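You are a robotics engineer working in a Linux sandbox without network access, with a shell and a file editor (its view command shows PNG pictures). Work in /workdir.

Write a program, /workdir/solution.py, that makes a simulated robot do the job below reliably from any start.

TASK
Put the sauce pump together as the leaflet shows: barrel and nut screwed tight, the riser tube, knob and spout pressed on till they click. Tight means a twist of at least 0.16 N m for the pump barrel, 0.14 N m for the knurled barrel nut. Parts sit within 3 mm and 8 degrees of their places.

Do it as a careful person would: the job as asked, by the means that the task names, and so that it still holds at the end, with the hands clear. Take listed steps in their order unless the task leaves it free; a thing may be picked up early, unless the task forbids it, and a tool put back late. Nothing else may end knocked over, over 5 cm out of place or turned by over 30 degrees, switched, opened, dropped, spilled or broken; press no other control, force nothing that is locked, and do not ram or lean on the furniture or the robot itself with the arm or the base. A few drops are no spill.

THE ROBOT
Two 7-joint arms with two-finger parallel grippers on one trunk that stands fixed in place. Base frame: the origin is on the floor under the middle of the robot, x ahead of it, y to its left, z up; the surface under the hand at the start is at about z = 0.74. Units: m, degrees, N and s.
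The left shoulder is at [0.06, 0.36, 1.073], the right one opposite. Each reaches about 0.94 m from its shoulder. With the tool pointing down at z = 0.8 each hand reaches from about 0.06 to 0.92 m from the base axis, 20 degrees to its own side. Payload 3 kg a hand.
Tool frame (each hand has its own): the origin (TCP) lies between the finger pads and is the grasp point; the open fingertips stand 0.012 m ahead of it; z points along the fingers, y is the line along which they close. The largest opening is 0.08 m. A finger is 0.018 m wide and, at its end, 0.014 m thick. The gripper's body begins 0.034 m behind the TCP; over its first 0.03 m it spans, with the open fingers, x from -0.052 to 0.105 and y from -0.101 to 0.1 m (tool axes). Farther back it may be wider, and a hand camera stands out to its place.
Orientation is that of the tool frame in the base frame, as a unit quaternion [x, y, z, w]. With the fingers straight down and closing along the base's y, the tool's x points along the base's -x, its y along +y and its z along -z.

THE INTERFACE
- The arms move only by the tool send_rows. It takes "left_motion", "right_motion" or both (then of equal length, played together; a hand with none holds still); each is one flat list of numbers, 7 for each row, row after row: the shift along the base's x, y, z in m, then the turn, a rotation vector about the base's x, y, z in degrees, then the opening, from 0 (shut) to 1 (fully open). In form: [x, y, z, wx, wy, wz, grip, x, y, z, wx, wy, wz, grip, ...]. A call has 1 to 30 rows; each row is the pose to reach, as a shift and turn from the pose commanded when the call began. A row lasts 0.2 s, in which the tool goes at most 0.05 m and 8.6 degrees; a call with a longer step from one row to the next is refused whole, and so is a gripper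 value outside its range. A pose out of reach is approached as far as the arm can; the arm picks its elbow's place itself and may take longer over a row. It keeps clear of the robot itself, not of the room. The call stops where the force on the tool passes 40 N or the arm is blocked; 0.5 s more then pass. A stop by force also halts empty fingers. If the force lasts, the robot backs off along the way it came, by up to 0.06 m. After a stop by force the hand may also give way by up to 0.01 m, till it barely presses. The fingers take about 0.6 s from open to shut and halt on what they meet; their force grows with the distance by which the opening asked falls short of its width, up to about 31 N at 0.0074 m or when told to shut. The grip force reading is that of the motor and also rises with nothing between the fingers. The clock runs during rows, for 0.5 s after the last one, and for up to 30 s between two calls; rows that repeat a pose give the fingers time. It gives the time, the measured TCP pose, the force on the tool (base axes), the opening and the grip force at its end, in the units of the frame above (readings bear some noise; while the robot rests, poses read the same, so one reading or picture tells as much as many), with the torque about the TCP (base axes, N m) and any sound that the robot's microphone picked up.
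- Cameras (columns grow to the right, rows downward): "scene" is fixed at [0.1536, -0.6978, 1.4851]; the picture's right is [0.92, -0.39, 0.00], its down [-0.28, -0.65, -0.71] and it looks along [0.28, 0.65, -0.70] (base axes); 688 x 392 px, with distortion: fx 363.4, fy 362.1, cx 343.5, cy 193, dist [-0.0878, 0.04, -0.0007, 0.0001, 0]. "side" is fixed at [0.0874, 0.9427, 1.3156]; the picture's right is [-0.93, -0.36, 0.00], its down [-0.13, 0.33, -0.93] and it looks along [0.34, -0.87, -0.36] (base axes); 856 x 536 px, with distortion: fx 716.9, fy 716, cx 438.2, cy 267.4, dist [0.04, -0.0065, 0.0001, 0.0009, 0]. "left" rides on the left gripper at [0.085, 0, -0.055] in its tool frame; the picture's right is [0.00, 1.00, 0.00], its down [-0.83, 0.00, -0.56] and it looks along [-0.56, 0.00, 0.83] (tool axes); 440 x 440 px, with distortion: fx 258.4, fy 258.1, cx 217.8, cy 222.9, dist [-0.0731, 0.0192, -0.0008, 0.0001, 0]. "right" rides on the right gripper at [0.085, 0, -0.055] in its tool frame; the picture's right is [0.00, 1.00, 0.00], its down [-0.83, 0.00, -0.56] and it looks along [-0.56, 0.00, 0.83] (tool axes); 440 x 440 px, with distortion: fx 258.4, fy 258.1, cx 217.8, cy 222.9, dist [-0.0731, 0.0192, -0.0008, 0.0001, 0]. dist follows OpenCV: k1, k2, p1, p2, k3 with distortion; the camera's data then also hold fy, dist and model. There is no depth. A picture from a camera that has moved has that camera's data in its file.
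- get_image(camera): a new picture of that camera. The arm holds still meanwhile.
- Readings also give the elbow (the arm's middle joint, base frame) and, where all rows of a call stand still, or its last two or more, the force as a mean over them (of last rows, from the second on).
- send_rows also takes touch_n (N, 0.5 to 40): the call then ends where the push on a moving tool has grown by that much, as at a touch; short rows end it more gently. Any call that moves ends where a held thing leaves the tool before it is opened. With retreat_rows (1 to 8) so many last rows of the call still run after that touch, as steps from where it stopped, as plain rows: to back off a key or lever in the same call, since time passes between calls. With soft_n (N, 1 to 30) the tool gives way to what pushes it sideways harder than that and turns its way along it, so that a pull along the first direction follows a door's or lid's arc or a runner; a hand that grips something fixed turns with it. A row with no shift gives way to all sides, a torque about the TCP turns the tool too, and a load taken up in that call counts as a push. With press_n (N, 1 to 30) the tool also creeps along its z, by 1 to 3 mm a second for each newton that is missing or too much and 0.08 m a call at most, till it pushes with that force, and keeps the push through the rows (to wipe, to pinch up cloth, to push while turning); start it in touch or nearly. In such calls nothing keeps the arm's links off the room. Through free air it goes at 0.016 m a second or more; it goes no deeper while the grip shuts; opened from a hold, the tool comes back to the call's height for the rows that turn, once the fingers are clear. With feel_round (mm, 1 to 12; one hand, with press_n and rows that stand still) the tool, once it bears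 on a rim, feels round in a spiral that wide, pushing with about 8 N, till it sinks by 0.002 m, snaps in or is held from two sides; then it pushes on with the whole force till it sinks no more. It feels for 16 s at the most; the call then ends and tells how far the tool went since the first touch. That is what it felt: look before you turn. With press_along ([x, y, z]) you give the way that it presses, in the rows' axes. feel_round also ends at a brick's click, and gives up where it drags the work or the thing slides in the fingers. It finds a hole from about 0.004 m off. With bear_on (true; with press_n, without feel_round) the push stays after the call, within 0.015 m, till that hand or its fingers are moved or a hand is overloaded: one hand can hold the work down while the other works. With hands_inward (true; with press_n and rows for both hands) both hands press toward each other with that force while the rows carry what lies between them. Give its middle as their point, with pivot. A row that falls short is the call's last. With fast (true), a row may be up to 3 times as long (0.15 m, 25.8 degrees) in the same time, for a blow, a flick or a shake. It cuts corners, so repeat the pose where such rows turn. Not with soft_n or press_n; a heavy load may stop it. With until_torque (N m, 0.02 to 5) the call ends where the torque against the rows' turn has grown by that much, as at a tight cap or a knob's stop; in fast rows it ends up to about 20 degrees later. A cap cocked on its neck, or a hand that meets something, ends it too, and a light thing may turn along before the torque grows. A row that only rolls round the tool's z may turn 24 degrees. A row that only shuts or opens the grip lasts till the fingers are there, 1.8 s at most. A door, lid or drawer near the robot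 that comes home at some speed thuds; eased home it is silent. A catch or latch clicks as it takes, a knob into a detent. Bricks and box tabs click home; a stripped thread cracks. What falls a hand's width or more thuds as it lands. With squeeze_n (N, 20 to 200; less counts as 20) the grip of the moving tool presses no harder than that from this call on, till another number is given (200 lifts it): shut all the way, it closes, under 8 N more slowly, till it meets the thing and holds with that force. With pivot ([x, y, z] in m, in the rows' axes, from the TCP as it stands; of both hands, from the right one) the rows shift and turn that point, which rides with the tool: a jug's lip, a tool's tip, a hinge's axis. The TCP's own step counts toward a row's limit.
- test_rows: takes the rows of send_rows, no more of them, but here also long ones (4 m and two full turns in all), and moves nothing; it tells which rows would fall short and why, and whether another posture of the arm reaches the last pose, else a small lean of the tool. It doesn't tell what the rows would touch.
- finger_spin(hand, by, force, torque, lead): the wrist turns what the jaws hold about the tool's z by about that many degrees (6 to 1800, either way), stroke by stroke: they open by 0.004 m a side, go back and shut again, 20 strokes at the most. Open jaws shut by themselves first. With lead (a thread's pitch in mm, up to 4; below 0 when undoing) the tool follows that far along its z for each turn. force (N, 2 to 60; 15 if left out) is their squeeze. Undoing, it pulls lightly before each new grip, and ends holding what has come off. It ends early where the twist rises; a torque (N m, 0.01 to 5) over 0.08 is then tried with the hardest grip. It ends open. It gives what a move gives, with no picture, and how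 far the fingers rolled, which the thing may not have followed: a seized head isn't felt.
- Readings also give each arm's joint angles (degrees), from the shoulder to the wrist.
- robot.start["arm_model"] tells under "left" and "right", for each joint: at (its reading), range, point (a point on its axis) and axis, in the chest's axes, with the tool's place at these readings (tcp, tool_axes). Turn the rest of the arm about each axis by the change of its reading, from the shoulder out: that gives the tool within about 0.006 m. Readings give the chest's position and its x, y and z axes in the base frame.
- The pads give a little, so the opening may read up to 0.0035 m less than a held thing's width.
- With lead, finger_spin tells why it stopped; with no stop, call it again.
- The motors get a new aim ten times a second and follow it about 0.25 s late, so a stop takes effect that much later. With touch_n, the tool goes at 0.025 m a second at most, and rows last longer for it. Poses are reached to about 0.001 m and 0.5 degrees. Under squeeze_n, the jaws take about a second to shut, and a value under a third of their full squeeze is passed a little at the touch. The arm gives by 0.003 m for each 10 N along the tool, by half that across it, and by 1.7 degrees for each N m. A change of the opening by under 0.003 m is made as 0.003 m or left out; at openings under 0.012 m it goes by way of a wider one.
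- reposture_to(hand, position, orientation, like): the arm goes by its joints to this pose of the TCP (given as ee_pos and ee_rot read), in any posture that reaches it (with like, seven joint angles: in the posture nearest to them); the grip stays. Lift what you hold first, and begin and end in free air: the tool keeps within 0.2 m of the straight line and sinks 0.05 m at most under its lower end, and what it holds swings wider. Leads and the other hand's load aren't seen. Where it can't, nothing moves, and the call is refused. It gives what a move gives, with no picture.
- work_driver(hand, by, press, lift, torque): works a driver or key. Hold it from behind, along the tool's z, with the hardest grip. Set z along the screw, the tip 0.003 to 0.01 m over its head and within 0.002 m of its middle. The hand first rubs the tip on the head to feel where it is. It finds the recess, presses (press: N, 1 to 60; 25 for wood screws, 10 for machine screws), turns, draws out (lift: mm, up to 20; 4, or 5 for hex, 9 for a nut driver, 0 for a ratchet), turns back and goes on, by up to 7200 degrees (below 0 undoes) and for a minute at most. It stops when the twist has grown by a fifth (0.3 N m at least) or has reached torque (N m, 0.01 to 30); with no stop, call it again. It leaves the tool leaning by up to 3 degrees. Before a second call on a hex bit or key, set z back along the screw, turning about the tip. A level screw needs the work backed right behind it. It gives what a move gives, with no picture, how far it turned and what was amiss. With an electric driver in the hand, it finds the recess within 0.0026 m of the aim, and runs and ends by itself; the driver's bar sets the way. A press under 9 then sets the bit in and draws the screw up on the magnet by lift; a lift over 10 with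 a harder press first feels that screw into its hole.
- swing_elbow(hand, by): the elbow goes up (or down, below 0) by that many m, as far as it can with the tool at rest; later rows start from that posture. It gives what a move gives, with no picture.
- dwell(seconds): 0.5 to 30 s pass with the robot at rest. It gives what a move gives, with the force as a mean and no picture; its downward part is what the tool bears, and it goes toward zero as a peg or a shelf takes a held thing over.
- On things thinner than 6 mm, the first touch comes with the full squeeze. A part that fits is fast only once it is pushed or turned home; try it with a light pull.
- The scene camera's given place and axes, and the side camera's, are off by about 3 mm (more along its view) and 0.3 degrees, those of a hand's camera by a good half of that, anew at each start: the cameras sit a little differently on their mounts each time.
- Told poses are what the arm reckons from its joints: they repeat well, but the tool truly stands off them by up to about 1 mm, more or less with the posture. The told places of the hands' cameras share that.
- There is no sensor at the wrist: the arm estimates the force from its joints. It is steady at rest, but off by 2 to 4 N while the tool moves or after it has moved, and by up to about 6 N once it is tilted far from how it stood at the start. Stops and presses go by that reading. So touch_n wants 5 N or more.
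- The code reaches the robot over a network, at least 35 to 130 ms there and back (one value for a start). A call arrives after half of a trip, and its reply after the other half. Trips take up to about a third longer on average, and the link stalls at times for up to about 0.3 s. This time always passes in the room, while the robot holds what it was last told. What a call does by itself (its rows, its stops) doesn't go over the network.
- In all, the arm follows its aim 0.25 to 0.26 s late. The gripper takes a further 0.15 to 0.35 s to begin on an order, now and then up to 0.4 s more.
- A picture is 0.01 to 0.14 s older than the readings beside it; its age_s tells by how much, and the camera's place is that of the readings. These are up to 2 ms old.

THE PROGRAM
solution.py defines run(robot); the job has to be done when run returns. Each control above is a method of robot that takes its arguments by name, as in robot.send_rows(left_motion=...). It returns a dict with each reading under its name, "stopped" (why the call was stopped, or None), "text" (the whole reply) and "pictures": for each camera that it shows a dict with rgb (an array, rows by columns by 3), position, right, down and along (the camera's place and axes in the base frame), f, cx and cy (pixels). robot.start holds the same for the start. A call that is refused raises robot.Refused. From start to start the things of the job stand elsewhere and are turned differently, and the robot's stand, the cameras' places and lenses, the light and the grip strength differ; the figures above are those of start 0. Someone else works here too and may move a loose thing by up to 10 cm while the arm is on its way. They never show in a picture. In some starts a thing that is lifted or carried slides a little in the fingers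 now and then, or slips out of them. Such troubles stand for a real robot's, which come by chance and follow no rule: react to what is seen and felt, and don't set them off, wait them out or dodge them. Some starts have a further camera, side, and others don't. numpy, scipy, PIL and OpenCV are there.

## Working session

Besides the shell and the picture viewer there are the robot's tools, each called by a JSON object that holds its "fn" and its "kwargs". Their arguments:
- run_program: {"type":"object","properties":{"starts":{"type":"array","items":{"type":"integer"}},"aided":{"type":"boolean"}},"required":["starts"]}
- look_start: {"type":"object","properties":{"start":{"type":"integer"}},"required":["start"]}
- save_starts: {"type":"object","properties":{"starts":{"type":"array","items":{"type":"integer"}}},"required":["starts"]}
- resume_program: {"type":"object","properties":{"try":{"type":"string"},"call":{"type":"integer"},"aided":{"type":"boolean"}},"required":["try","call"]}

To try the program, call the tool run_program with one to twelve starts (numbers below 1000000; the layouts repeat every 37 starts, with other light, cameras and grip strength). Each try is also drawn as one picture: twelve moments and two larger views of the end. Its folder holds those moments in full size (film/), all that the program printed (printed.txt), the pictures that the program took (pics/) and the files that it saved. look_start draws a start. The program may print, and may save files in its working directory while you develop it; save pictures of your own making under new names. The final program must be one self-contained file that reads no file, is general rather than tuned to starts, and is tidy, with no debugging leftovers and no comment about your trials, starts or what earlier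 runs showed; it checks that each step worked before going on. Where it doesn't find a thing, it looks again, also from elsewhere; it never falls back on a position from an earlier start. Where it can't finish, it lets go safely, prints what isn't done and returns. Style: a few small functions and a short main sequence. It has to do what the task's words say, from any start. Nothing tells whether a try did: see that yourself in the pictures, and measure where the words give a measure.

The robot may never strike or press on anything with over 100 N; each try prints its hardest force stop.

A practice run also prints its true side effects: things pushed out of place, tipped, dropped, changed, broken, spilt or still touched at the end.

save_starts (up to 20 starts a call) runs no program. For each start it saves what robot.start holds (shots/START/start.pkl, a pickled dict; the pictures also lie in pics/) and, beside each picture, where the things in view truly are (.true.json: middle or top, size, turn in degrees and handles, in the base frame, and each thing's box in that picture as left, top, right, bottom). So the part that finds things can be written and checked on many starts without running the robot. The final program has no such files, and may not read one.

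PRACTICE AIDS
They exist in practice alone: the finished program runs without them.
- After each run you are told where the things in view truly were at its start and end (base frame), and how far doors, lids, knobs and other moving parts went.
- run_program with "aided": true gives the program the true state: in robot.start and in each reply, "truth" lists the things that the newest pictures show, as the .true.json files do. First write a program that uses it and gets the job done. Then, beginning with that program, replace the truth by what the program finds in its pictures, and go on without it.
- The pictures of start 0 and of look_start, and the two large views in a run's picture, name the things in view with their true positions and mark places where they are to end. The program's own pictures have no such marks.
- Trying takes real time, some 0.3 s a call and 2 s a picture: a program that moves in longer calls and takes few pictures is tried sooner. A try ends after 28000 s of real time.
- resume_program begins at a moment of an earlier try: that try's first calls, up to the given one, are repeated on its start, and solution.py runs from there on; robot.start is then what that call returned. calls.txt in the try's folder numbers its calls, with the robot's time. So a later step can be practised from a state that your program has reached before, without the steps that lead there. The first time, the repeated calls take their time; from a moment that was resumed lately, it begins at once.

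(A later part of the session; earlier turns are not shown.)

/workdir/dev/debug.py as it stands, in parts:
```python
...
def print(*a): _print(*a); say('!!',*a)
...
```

View /workdir/v.png

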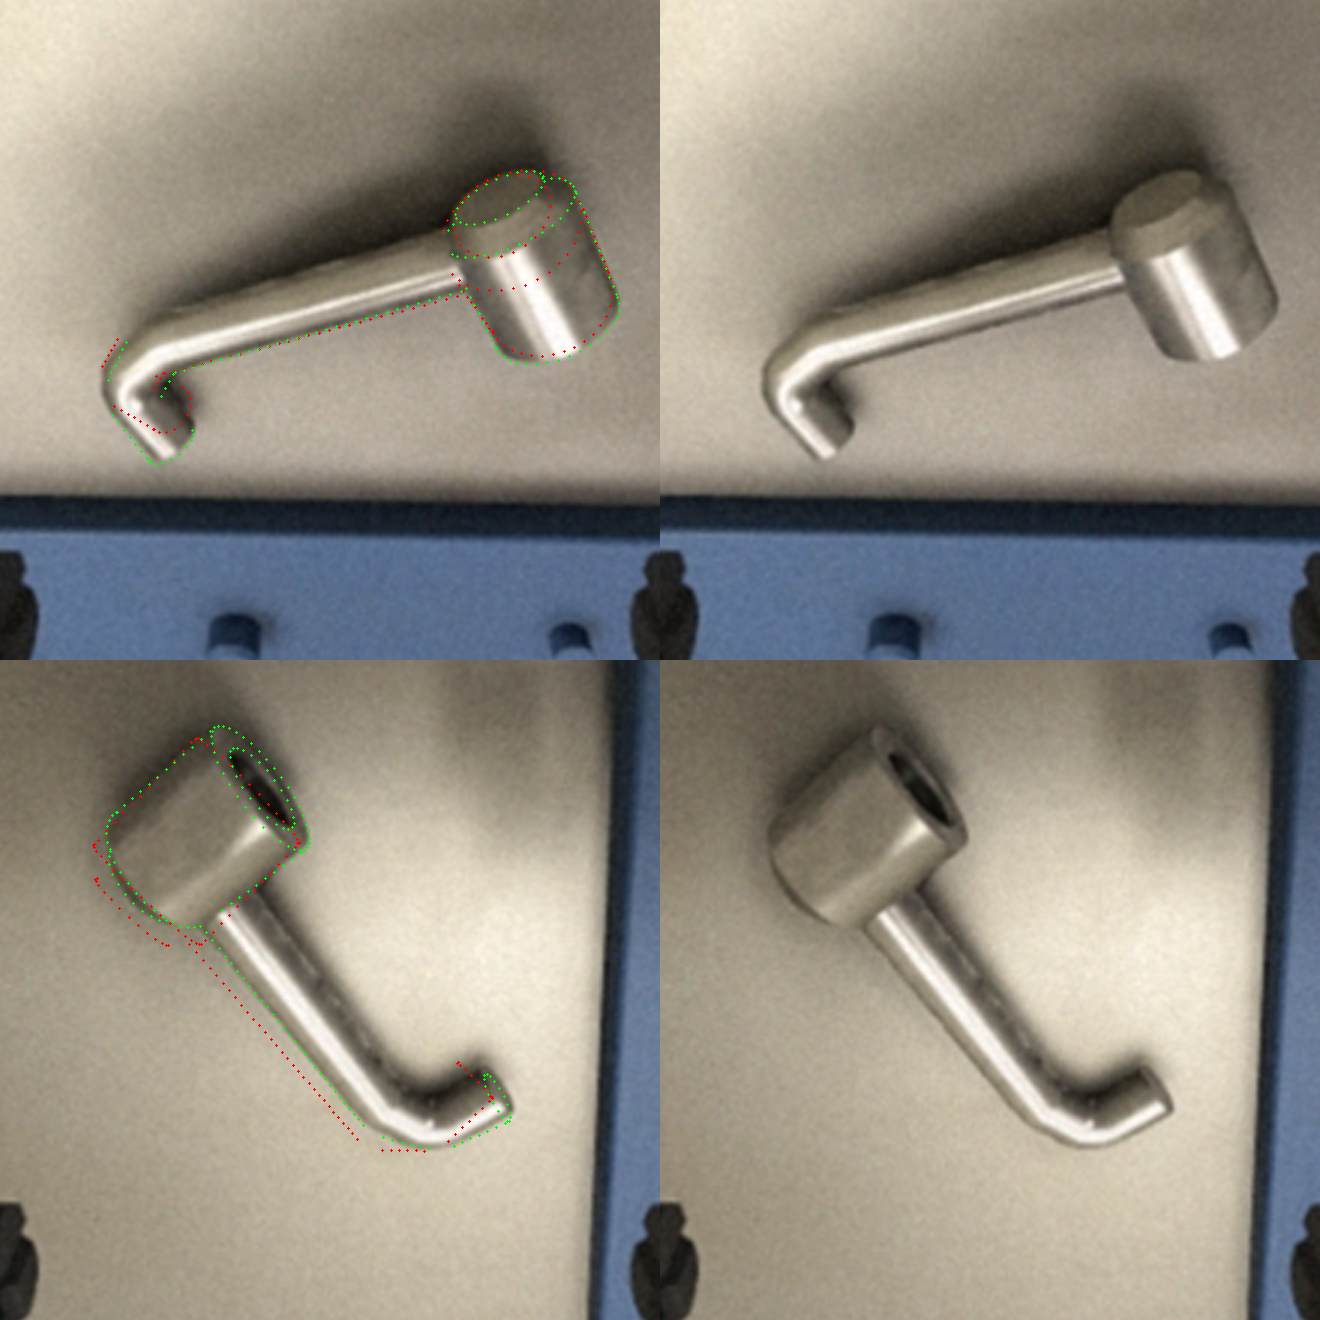

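```bash
cd /workdir && for s in 4 8 17 28; do sed -n '/== seal/,/== barrel/p' runs/030_start$s/log.txt | cut -c1-200; done; sed -n '/== nut/,/stroke/p' runs/030_start28/log.txt | cut -c1-200; sed -n '/== knob/,/== spout/p' runs/030_start17/log.txt | cut -c1-200
```

```text
[64 154s 261r] == seal
[68 164s 273r]  find seal 0.04 share 0.78 err [-0.5  0.1  0.2] tilt 0.0/0
[68 164s 275r]  pick seal left [0.545 0.233 0.778] lean [0. 0.] yaw -33 final cost 0.0 crowd 8.27
[70 171s 280r]   refine pick seal 3 share 0.78 err [-0.4 -0.   0.2] tilt 0.0/0
[70 171s 280r]   refine pick seal 1 share 0.78 err [ 0.1 -0.4 -0.5] tilt 0.0/0
[73 176s 286r]   creep left 1.12 z 776.5 calls 1 F [0.6, 1.1, 7.0]
[74 178s 290r]   jaws 7.0 -> 3.2 Mz 0.1 0.2
[78 185s 300r]   fit measure_block block share 0.62 moved [-0.11 -0.39  0.36] err [-0.8 -1.  -0.3] tilt 0.0/0 yaw -0.1
[82 190s 307r]   creep left 12.8 z 801.5 calls 2 F [-0.6, 0.9, 2.7]
[83 195s 314r]    reply: ['the left tool went since the first touch: [-0.0001, 0.0005, -0.0161]', 'stopped in row 3 (left hand): it sank and bears again, or is held from two sides; the commanded pose 
[83 195s 314r]   lowered True left [ 0.63  -0.037  0.789] lean [ 0. -0.] yaw -101 [23, 49, 14, 90, -16, 43, -58]
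[84 197s 317r]   jaws 0.0 -> 0.0 Mz 0.2 0.19
[87 201s 321r]   fit measure_block block share 0.63 moved [ 0.46  0.22 -0.09] err [-0.4 -0.8 -0.4] tilt 0.0/0 yaw -0.2
[87 201s 321r]   sits seal share 0.73 off [-0.35  0.02  1.1 ] err [-0.3 -0.5  0.5] tilt 0.0/0
[87 201s 321r]  done seal err [ 0.  -0.5 -0.6] tilt 0.0/0
[87 201s 321r] == barrel
[67 154s 259r] == seal
[73 166s 273r]  find seal 0.04 share 0.78 err [-0.8 -0.5 -0.2] tilt 0.0/0
[73 166s 274r]  pick seal left [0.394 0.282 0.778] lean [0. 0.] yaw -87 final cost 0.0 crowd 9.08
[75 174s 281r]   refine pick seal 3 share 0.79 err [-0.8 -0.5 -0.3] tilt 0.0/0
[75 174s 281r]   refine pick seal 1 share 0.8 err [-0.9 -0.7 -0.6] tilt 0.0/0
[79 181s 287r]   creep left 1.06 z 776.0 calls 2 F [-0.7, 0.5, 3.1]
[80 182s 289r]   jaws 7.0 -> 3.1 Mz 0.09 0.04
[86 189s 299r]   fit measure_block block share 0.61 moved [-0.3  -0.74  0.03] err [-1.5 -1.4 -1.4] tilt 0.0/0 yaw 0.5
[89 194s 305r]   creep left 0.5 z 788.1 calls 1 F [0.2, 1.4, 1.6]
[89 194s 305r]   lowered True left [0.496 0.007 0.788] lean [-0. -0.] yaw -73 [38, 30, 1, 123, -1, 26, -33]
[90 195s 306r]   jaws 0.0 -> 0.0 Mz 0.08 0.08
[93 199s 311r]   fit measure_block block share 0.61 moved [0.13 0.26 0.1 ] err [-1.5 -1.2 -1.3] tilt 0.0/0 yaw 0.3
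[93 199s 311r]   sits seal share 0.75 off [0.22 0.25 1.3 ] err [-0.9 -0.9 -0.2] tilt 0.0/0
[93 199s 311r]  done seal err [-1.1 -1.1 -1.5] tilt 0.0/0
[93 199s 311r] == barrel
[67 155s 265r] == seal
[71 164s 276r]  find seal 0.04 share 0.77 err [ 0.1 -0.4 -0. ] tilt 0.0/0
[71 164s 277r]  pick seal left [0.439 0.299 0.778] lean [-0.  0.] yaw -121 final cost 0.0 crowd 9.13
[73 173s 284r]   refine pick seal 3 share 0.78 err [ 0.2 -0.4 -0.1] tilt 0.1/0
[73 173s 284r]   refine pick seal 1 share 0.76 err [ 0.  -0.5 -0.4] tilt 0.0/0
[76 178s 289r]   creep left 1.02 z 776.1 calls 1 F [0.1, -1.0, 2.5]
[77 180s 292r]   jaws 7.0 -> 3.7 Mz 0.1 0.08
[81 186s 302r]   fit measure_block block share 0.65 moved [-0.06 -0.73  0.34] err [-0.1 -1.3 -0.9] tilt 0.0/0 yaw -0.1
[85 191s 308r]   creep left 12.87 z 801.0 calls 2 F [1.6, -0.5, -1.2]
[86 195s 314r]    reply: ['the left tool went since the first touch: [-0.0005, 0.0008, -0.0161]', 'stopped in row 3 (left hand): it sank and bears again, or is held from two sides; the commanded pose 
[86 195s 314r]   lowered True left [0.514 0.03  0.788] lean [-0.  0.] yaw -83 [40, 31, -3, 124, 2, 26, -49]
[87 196s 316r]   jaws 0.0 -> 0.0 Mz -0.01 -0.01
[90 200s 321r]   fit measure_block block share 0.64 moved [-0.2   0.08 -0.24] err [-0.3 -1.2 -1.1] tilt 0.0/0 yaw -0.1
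[90 200s 321r]   sits seal share 0.71 off [0.23 0.29 1.34] err [ 0.1 -0.9  0. ] tilt 0.0/0
[90 200s 321r]  done seal err [-0.2 -1.2 -1.3] tilt 0.0/0
[90 200s 321r] == barrel
[65 152s 259r] == seal
[69 163s 272r]  find seal 0.04 share 0.8 err [-0.1 -0.2 -0.3] tilt 0.0/0
[69 163s 273r]  pick seal left [0.445 0.333 0.778] lean [-0. -0.] yaw -40 final cost 0.0 crowd 9.28
[71 170s 279r]   refine pick seal 3 share 0.79 err [-0.  -0.2 -0.2] tilt 0.0/0
[71 170s 279r]   refine pick seal 1 share 0.8 err [ 0.4 -0.5 -0.6] tilt 0.1/0
[75 177s 286r]   creep left 1.09 z 776.1 calls 2 F [-2.4, -1.6, 4.6]
[76 178s 288r]   jaws 7.0 -> 3.6 Mz 0.08 0.1
[80 184s 298r]   fit measure_block block share 0.62 moved [ 0.92 -1.1   0.26] err [-0.2 -1.2 -1. ] tilt 0.0/0 yaw 0.5
[84 190s 304r]   creep left 13.56 z 801.6 calls 2 F [-0.9, 0.0, 2.5]
[85 194s 311r]    reply: ['the left tool went since the first touch: [-0.0003, 0.0014, -0.0162]', 'stopped in row 3 (left hand): it sank and bears again, or is held from two sides; the commanded pose 
[85 194s 311r]   lowered True left [0.565 0.072 0.788] lean [0. 0.] yaw -77 [21, 33, 8, 119, -11, 28, -40]
[86 195s 312r]   jaws 0.0 -> 0.0 Mz 0.12 0.06
[89 199s 316r]   fit measure_block block share 0.62 moved [-0.6   0.55 -0.08] err [-0.8 -0.7 -1.1] tilt 0.0/0 yaw 0.6
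[89 199s 316r]   sits seal share 0.69 off [-0.3  -0.15  0.99] err [-0.9 -0.2 -0.3] tilt 0.0/0
[89 199s 316r]  done seal err [-0.6 -0.  -1.2] tilt 0.0/0
[89 199s 316r] == barrel
[269 605s 824r] == nut
[273 614s 833r]  find nut 0.04 share 0.65 err [ 0.3 -0.1 -1. ] tilt 0.0/0
[273 614s 836r]  pick nut right [ 0.518 -0.12   0.77 ] lean [-0.  0.] yaw 46 final cost 0.67 crowd 4.07
[275 622s 842r]   refine pick nut 3 share 0.44 err [-69.7  36.9  -0.9] tilt 0.0/0
[275 622s 842r]   refine pick nut 1 share 0.03 err [-69.3  38.1  -0.9] tilt 0.0/0
[275 622s 842r] !! Trying again: the nut is not where it was.
[281 636s 854r]  find nut 0.04 share 0.04 err [-95.3  52.1   8.5] tilt 20.2/0
[289 651s 867r]   refine missing yellow collar 4 share 0.63 err [ 0.3 -0.3 -0.7] tilt 0.0/0
[289 651s 867r]   refine missing green collar 4 share 0.71 err [ 0.1 -0.4 -1.3] tilt 0.0/0
[289 651s 867r]   refine missing knob 4 share 0.7 err [-0.  -0.4 -0.9] tilt 0.0/0
[289 651s 867r]   refine missing spout 4 share 0.28 err [-3.2  3.5  5.1] tilt 83.6/91
[289 651s 871r]  find nut 0.33 share 0.71 err [ 0.2 -0.6 -1.5] tilt 0.0/0
[293 665s 882r]  find nut 0.04 share 0.61 err [ 0.2 -0.5 -0.4] tilt 0.0/0
[293 665s 884r]  pick nut right [ 0.59  -0.158  0.771] lean [0. 0.] yaw 69 final cost 0.67 crowd 3.3
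[295 673s 890r]   refine pick nut 3 share 0.58 err [ 0.2 -0.5 -0.4] tilt 0.0/0
[295 673s 890r]   refine pick nut 1 share 0.52 err [-0.  -1.  -0.1] tilt 0.0/0
[298 678s 893r]   creep left -0.08 z 770.5 calls 1 F [0.1, 1.4, 0.5]
[299 680s 895r]   jaws 0.0 -> 49.3 Mz 0.0 0.01
[301 682s 898r]   hold nut share 0.41 moved(tool) [ 0.09 -0.   -0.4 ] turned 0.66 err [-0.5 -0.3 -0. ] tilt 0.6/0
[303 686s 904r]   hold nut share 0.45 moved(tool) [ 0.2  0.  -0.2] turned 0.52 err [ 0.1 -0.3  0.2] tilt 0.5/1
[303 686s 904r]   fit measure_block block share 0.52 moved [-0.2  -0.02  0.28] err [ 0.9 -0.2 -0.5] tilt 0.0/0 yaw 0.4
[305 693s 914r]   creep left 0.25 z 902.8 calls 1 F [-0.7, 1.9, -0.8]
[305 693s 914r]   lowered True right [0.567 0.074 0.903] lean [ 1. -1.] yaw 62 [42, 31, -2, 100, 2, 48, -23]
[306 694s 916r]   jaws 55.6 -> 55.3 Mz 0.11 0.12
[307 695s 921r]  stroke nut left [0.567 0.078 0.876] lean [-44.  -4.] yaw 95 18 camz 0.69 [[ 20.  15.   0. 130.  75.  40.  53.]]
[373 846s 1149r] == knob
[377 855s 1159r]  find knob 0.04 share 0.84 err [-0.  -0.5 -0.3] tilt 0.0/0
[377 855s 1161r]  pick knob right [ 0.442 -0.16   0.772] lean [0. 0.] yaw 77 final cost 0.67 crowd 2.53
[379 863s 1168r]   refine pick knob 3 share 0.85 err [-0.1 -0.5 -0.3] tilt 0.0/0
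[379 863s 1168r]   refine pick knob 1 share 0.81 err [-0.1 -0.5 -0.2] tilt 0.0/0
[382 868s 1173r]   creep left -0.54 z 771.2 calls 1 F [0.3, 3.2, 1.1]
[383 869s 1174r]   jaws 0.0 -> 36.7 Mz 0.15 0.15
[385 871s 1178r]   hold knob share 0.62 moved(tool) [-0.38 -0.1   0.18] turned 0.33 err [ 0.  -0.4 -0.1] tilt 0.3/0
[386 873s 1180r]    reply: ['heard: thud', 'stopped in row 5 (right hand): the held thing left the tool; the commanded pose is now the measured one']
[386 873s 1180r] !! Trying again: the knob left the right hand.
[395 889s 1193r]   refine missing spout 3 share 0.55 err [ 0.7 -0.2 -0.1] tilt 173.5/174
[395 889s 1197r]  find knob 0.33 share 0.82 err [-0.4 -0.4  0.4] tilt 0.0/0
[399 901s 1208r]  find knob 0.04 share 0.83 err [-0.1 -0.2  0.1] tilt 0.0/0
[399 901s 1209r]  pick knob right [ 0.428 -0.163  0.772] lean [-0. -0.] yaw 91 final cost 0.67 crowd 2.22
[401 910s 1215r]   refine pick knob 3 share 0.82 err [-0.1 -0.1  0.2] tilt 0.0/0
[401 910s 1215r]   refine pick knob 1 share 0.8 err [-0.2  0.3 -0.4] tilt 0.0/0
[404 914s 1219r]   creep left -0.17 z 772.0 calls 1 F [0.3, 2.6, 0.7]
[405 916s 1221r]   jaws 0.0 -> 36.7 Mz 0.14 0.15
[407 918s 1223r]   hold knob share 0.66 moved(tool) [-0.45 -0.08  0.64] turned 0.08 err [-0.3  0.3 -0.1] tilt 0.4/0
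[411 923s 1229r]   hold knob share 0.64 moved(tool) [-0.15  0.02 -0.01] turned 0.09 err [ 0.8  0.4 -1.1] tilt 0.2/0
[411 923s 1230r]   fit measure_block block share 0.5 moved [ 0.07  0.08 -0.17] err [ 1.1  0.2 -0.7] tilt 0.0/0 yaw 0.6
[415 929s 1239r]   creep left 6.68 z 943.3 calls 2 F [2.1, 2.9, -1.3]
[415 929s 1239r]   lowered True right [0.517 0.032 0.942] lean [-0.  0.] yaw 88 [41, 18, 0, 115, 0, 48, -47]
[423 937s 1257r]    reply: ['heard: snap']
[424 938s 1259r]   press True z 942.3
[425 940s 1261r]   jaws 43.5 -> 43.7 Mz 0.2 0.19
[428 942s 1263r]   fit measure_block block share 0.6 moved [ 0.03  0.21 -0.17] err [ 1.2  0.4 -0.9] tilt 0.0/0 yaw 0.7
[428 942s 1263r]   sits knob share 0.75 off [-0.53 -0.82  0.09] err [ 0.7 -0.2 -0.8] tilt 0.0/0
[428 942s 1263r]  done knob err [ 1.2  0.6 -0.9] tilt 0.0/0
[428 942s 1263r] == spout
```

```bash
cd /workdir && cat > dev/shares.py <<'E'
import sys,re,collections
import numpy as np
S=collections.defaultdict(list)
for run in sys.argv[1:]:
    for l in open(f'/workdir/runs/{run}/log.txt'):
        m=re.search(r'\] +(sits|hold|find|refine pick|fit measure_block|fit hand_over) ([a-z ]+?) (0.04 |0.33 |1 |3 )?share (\S+)',l)
        if m: S[(m.group(1),m.group(3) or '',m.group(2))].append(float(m.group(4)))
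for k in sorted(S):
    if k[1]!='3 ': print(*k,len(S[k]),'med',np.median(S[k]).round(2),sorted(S[k])[:7])
E
python3 dev/shares.py $(cd runs; ls -d 025_* 027_* 030_*)
```

```text
find 0.04  barrel 7 med 0.5 [0.33, 0.44, 0.5, 0.5, 0.51, 0.51, 0.52]
find 0.04  block 1 med 0.54 [0.54]
find 0.04  green collar 3 med 0.72 [0.6, 0.72, 0.77]
find 0.04  knob 4 med 0.84 [0.6, 0.83, 0.84, 0.86]
find 0.04  large ball 9 med 0.55 [0.51, 0.51, 0.52, 0.53, 0.55, 0.58, 0.58]
find 0.04  lid 4 med 0.66 [0.65, 0.66, 0.66, 0.68]
find 0.04  nut 10 med 0.6 [0.04, 0.57, 0.58, 0.59, 0.59, 0.6, 0.61]
find 0.04  plunger 6 med 0.59 [0.46, 0.49, 0.52, 0.66, 0.71, 0.72]
find 0.04  riser 26 med 0.46 [0.38, 0.38, 0.4, 0.42, 0.42, 0.42, 0.42]
find 0.04  seal 5 med 0.78 [0.73, 0.77, 0.78, 0.78, 0.8]
find 0.04  small ball 9 med 0.23 [0.18, 0.2, 0.22, 0.23, 0.23, 0.46, 0.49]
find 0.04  spout 20 med 0.52 [0.33, 0.39, 0.48, 0.49, 0.5, 0.5, 0.5]
find 0.04  spring 11 med 0.38 [0.04, 0.14, 0.37, 0.37, 0.37, 0.38, 0.4]
find 0.04  yellow collar 6 med 0.76 [0.7, 0.7, 0.75, 0.76, 0.76, 0.76]
find 0.33  barrel 20 med 0.55 [0.28, 0.28, 0.36, 0.46, 0.48, 0.5, 0.51]
find 0.33  block 20 med 0.54 [0.43, 0.44, 0.48, 0.48, 0.51, 0.52, 0.53]
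find 0.33  green collar 20 med 0.74 [0.54, 0.56, 0.62, 0.63, 0.66, 0.68, 0.69]
find 0.33  knob 21 med 0.75 [0.51, 0.52, 0.67, 0.7, 0.7, 0.7, 0.71]
find 0.33  large ball 20 med 0.51 [0.46, 0.46, 0.48, 0.48, 0.49, 0.5, 0.5]
find 0.33  lid 20 med 0.66 [0.54, 0.6, 0.62, 0.63, 0.63, 0.64, 0.64]
find 0.33  nut 21 med 0.75 [0.68, 0.68, 0.7, 0.71, 0.71, 0.72, 0.72]
find 0.33  plunger 21 med 0.6 [0.46, 0.47, 0.47, 0.47, 0.5, 0.54, 0.58]
find 0.33  riser 20 med 0.42 [0.27, 0.3, 0.3, 0.31, 0.32, 0.34, 0.34]
find 0.33  seal 20 med 0.68 [0.56, 0.57, 0.59, 0.6, 0.6, 0.62, 0.65]
find 0.33  small ball 26 med 0.47 [0.18, 0.2, 0.2, 0.22, 0.25, 0.36, 0.42]
find 0.33  spout 20 med 0.35 [0.27, 0.3, 0.31, 0.31, 0.32, 0.33, 0.33]
find 0.33  spring 22 med 0.39 [0.29, 0.32, 0.34, 0.34, 0.35, 0.38, 0.38]
find 0.33  yellow collar 20 med 0.68 [0.6, 0.62, 0.64, 0.65, 0.65, 0.66, 0.67]
fit hand_over  plunger 3 med 0.44 [0.44, 0.44, 0.44]
fit hand_over  riser 6 med 0.52 [0.31, 0.47, 0.51, 0.54, 0.55, 0.56]
fit hand_over  spout 10 med 0.58 [0.15, 0.4, 0.5, 0.52, 0.58, 0.59, 0.6]
fit hand_over  spring 2 med 0.36 [0.33, 0.39]
fit measure_block  block 381 med 0.55 [0.13, 0.2, 0.22, 0.27, 0.35, 0.37, 0.37]
hold  barrel 29 med 0.49 [0.39, 0.4, 0.41, 0.42, 0.43, 0.45, 0.46]
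hold  green collar 20 med 0.57 [0.5, 0.54, 0.54, 0.55, 0.55, 0.55, 0.56]
hold  knob 21 med 0.64 [0.51, 0.56, 0.59, 0.61, 0.61, 0.62, 0.62]
hold  lid 22 med 0.64 [0.56, 0.57, 0.58, 0.59, 0.6, 0.61, 0.62]
hold  nut 23 med 0.39 [0.34, 0.35, 0.36, 0.36, 0.37, 0.38, 0.38]
hold  plunger 29 med 0.63 [0.49, 0.49, 0.54, 0.57, 0.58, 0.58, 0.58]
hold  riser 34 med 0.53 [0.33, 0.39, 0.43, 0.45, 0.46, 0.46, 0.47]
hold  spout 41 med 0.47 [0.01, 0.04, 0.25, 0.26, 0.26, 0.32, 0.34]
hold  spring 24 med 0.38 [0.28, 0.31, 0.33, 0.35, 0.35, 0.36, 0.37]
hold  yellow collar 21 med 0.56 [0.45, 0.49, 0.51, 0.54, 0.54, 0.54, 0.55]
refine pick 1  barrel 20 med 0.5 [0.29, 0.47, 0.48, 0.48, 0.48, 0.48, 0.49]
refine pick 1  green collar 11 med 0.71 [0.67, 0.68, 0.7, 0.7, 0.7, 0.71, 0.71]
refine pick 1  knob 12 med 0.81 [0.6, 0.76, 0.77, 0.79, 0.8, 0.81, 0.81]
refine pick 1  large ball 19 med 0.49 [0.4, 0.4, 0.42, 0.45, 0.46, 0.47, 0.48]
refine pick 1  lid 14 med 0.64 [0.53, 0.62, 0.62, 0.63, 0.63, 0.63, 0.63]
refine pick 1  nut 15 med 0.52 [0.03, 0.45, 0.47, 0.51, 0.51, 0.51, 0.52]
refine pick 1  plunger 15 med 0.67 [0.47, 0.5, 0.57, 0.57, 0.58, 0.65, 0.65]
refine pick 1  riser 14 med 0.57 [0.5, 0.5, 0.53, 0.54, 0.56, 0.57, 0.57]
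refine pick 1  seal 18 med 0.76 [0.47, 0.71, 0.72, 0.74, 0.75, 0.75, 0.75]
refine pick 1  small ball 19 med 0.43 [0.32, 0.34, 0.38, 0.38, 0.38, 0.39, 0.41]
refine pick 1  spout 14 med 0.54 [0.23, 0.38, 0.48, 0.5, 0.51, 0.52, 0.53]
refine pick 1  spring 17 med 0.41 [0.01, 0.01, 0.34, 0.35, 0.37, 0.39, 0.39]
refine pick 1  yellow collar 13 med 0.71 [0.67, 0.67, 0.69, 0.69, 0.69, 0.69, 0.71]
sits  barrel 17 med 0.47 [0.43, 0.45, 0.45, 0.46, 0.46, 0.47, 0.47]
sits  green collar 11 med 0.6 [0.56, 0.58, 0.59, 0.59, 0.6, 0.6, 0.6]
sits  knob 11 med 0.72 [0.62, 0.68, 0.71, 0.71, 0.71, 0.72, 0.72]
sits  large ball 19 med 0.43 [0.33, 0.33, 0.35, 0.36, 0.38, 0.39, 0.4]
sits  lid 14 med 0.57 [0.44, 0.45, 0.45, 0.53, 0.54, 0.56, 0.57]
sits  nut 13 med 0.41 [0.38, 0.39, 0.39, 0.39, 0.4, 0.41, 0.41]
sits  plunger 14 med 0.56 [0.53, 0.53, 0.53, 0.55, 0.55, 0.55, 0.55]
sits  riser 14 med 0.52 [0.48, 0.49, 0.49, 0.49, 0.5, 0.51, 0.51]
sits  seal 18 med 0.72 [0.25, 0.63, 0.64, 0.69, 0.69, 0.69, 0.7]
sits  small ball 18 med 0.42 [0.28, 0.33, 0.36, 0.36, 0.39, 0.4, 0.4]
sits  spout 11 med 0.57 [0.19, 0.52, 0.55, 0.57, 0.57, 0.57, 0.58]
sits  spring 14 med 0.41 [0.35, 0.36, 0.37, 0.39, 0.4, 0.4, 0.4]
sits  yellow collar 11 med 0.63 [0.55, 0.6, 0.62, 0.62, 0.62, 0.63, 0.63]
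```

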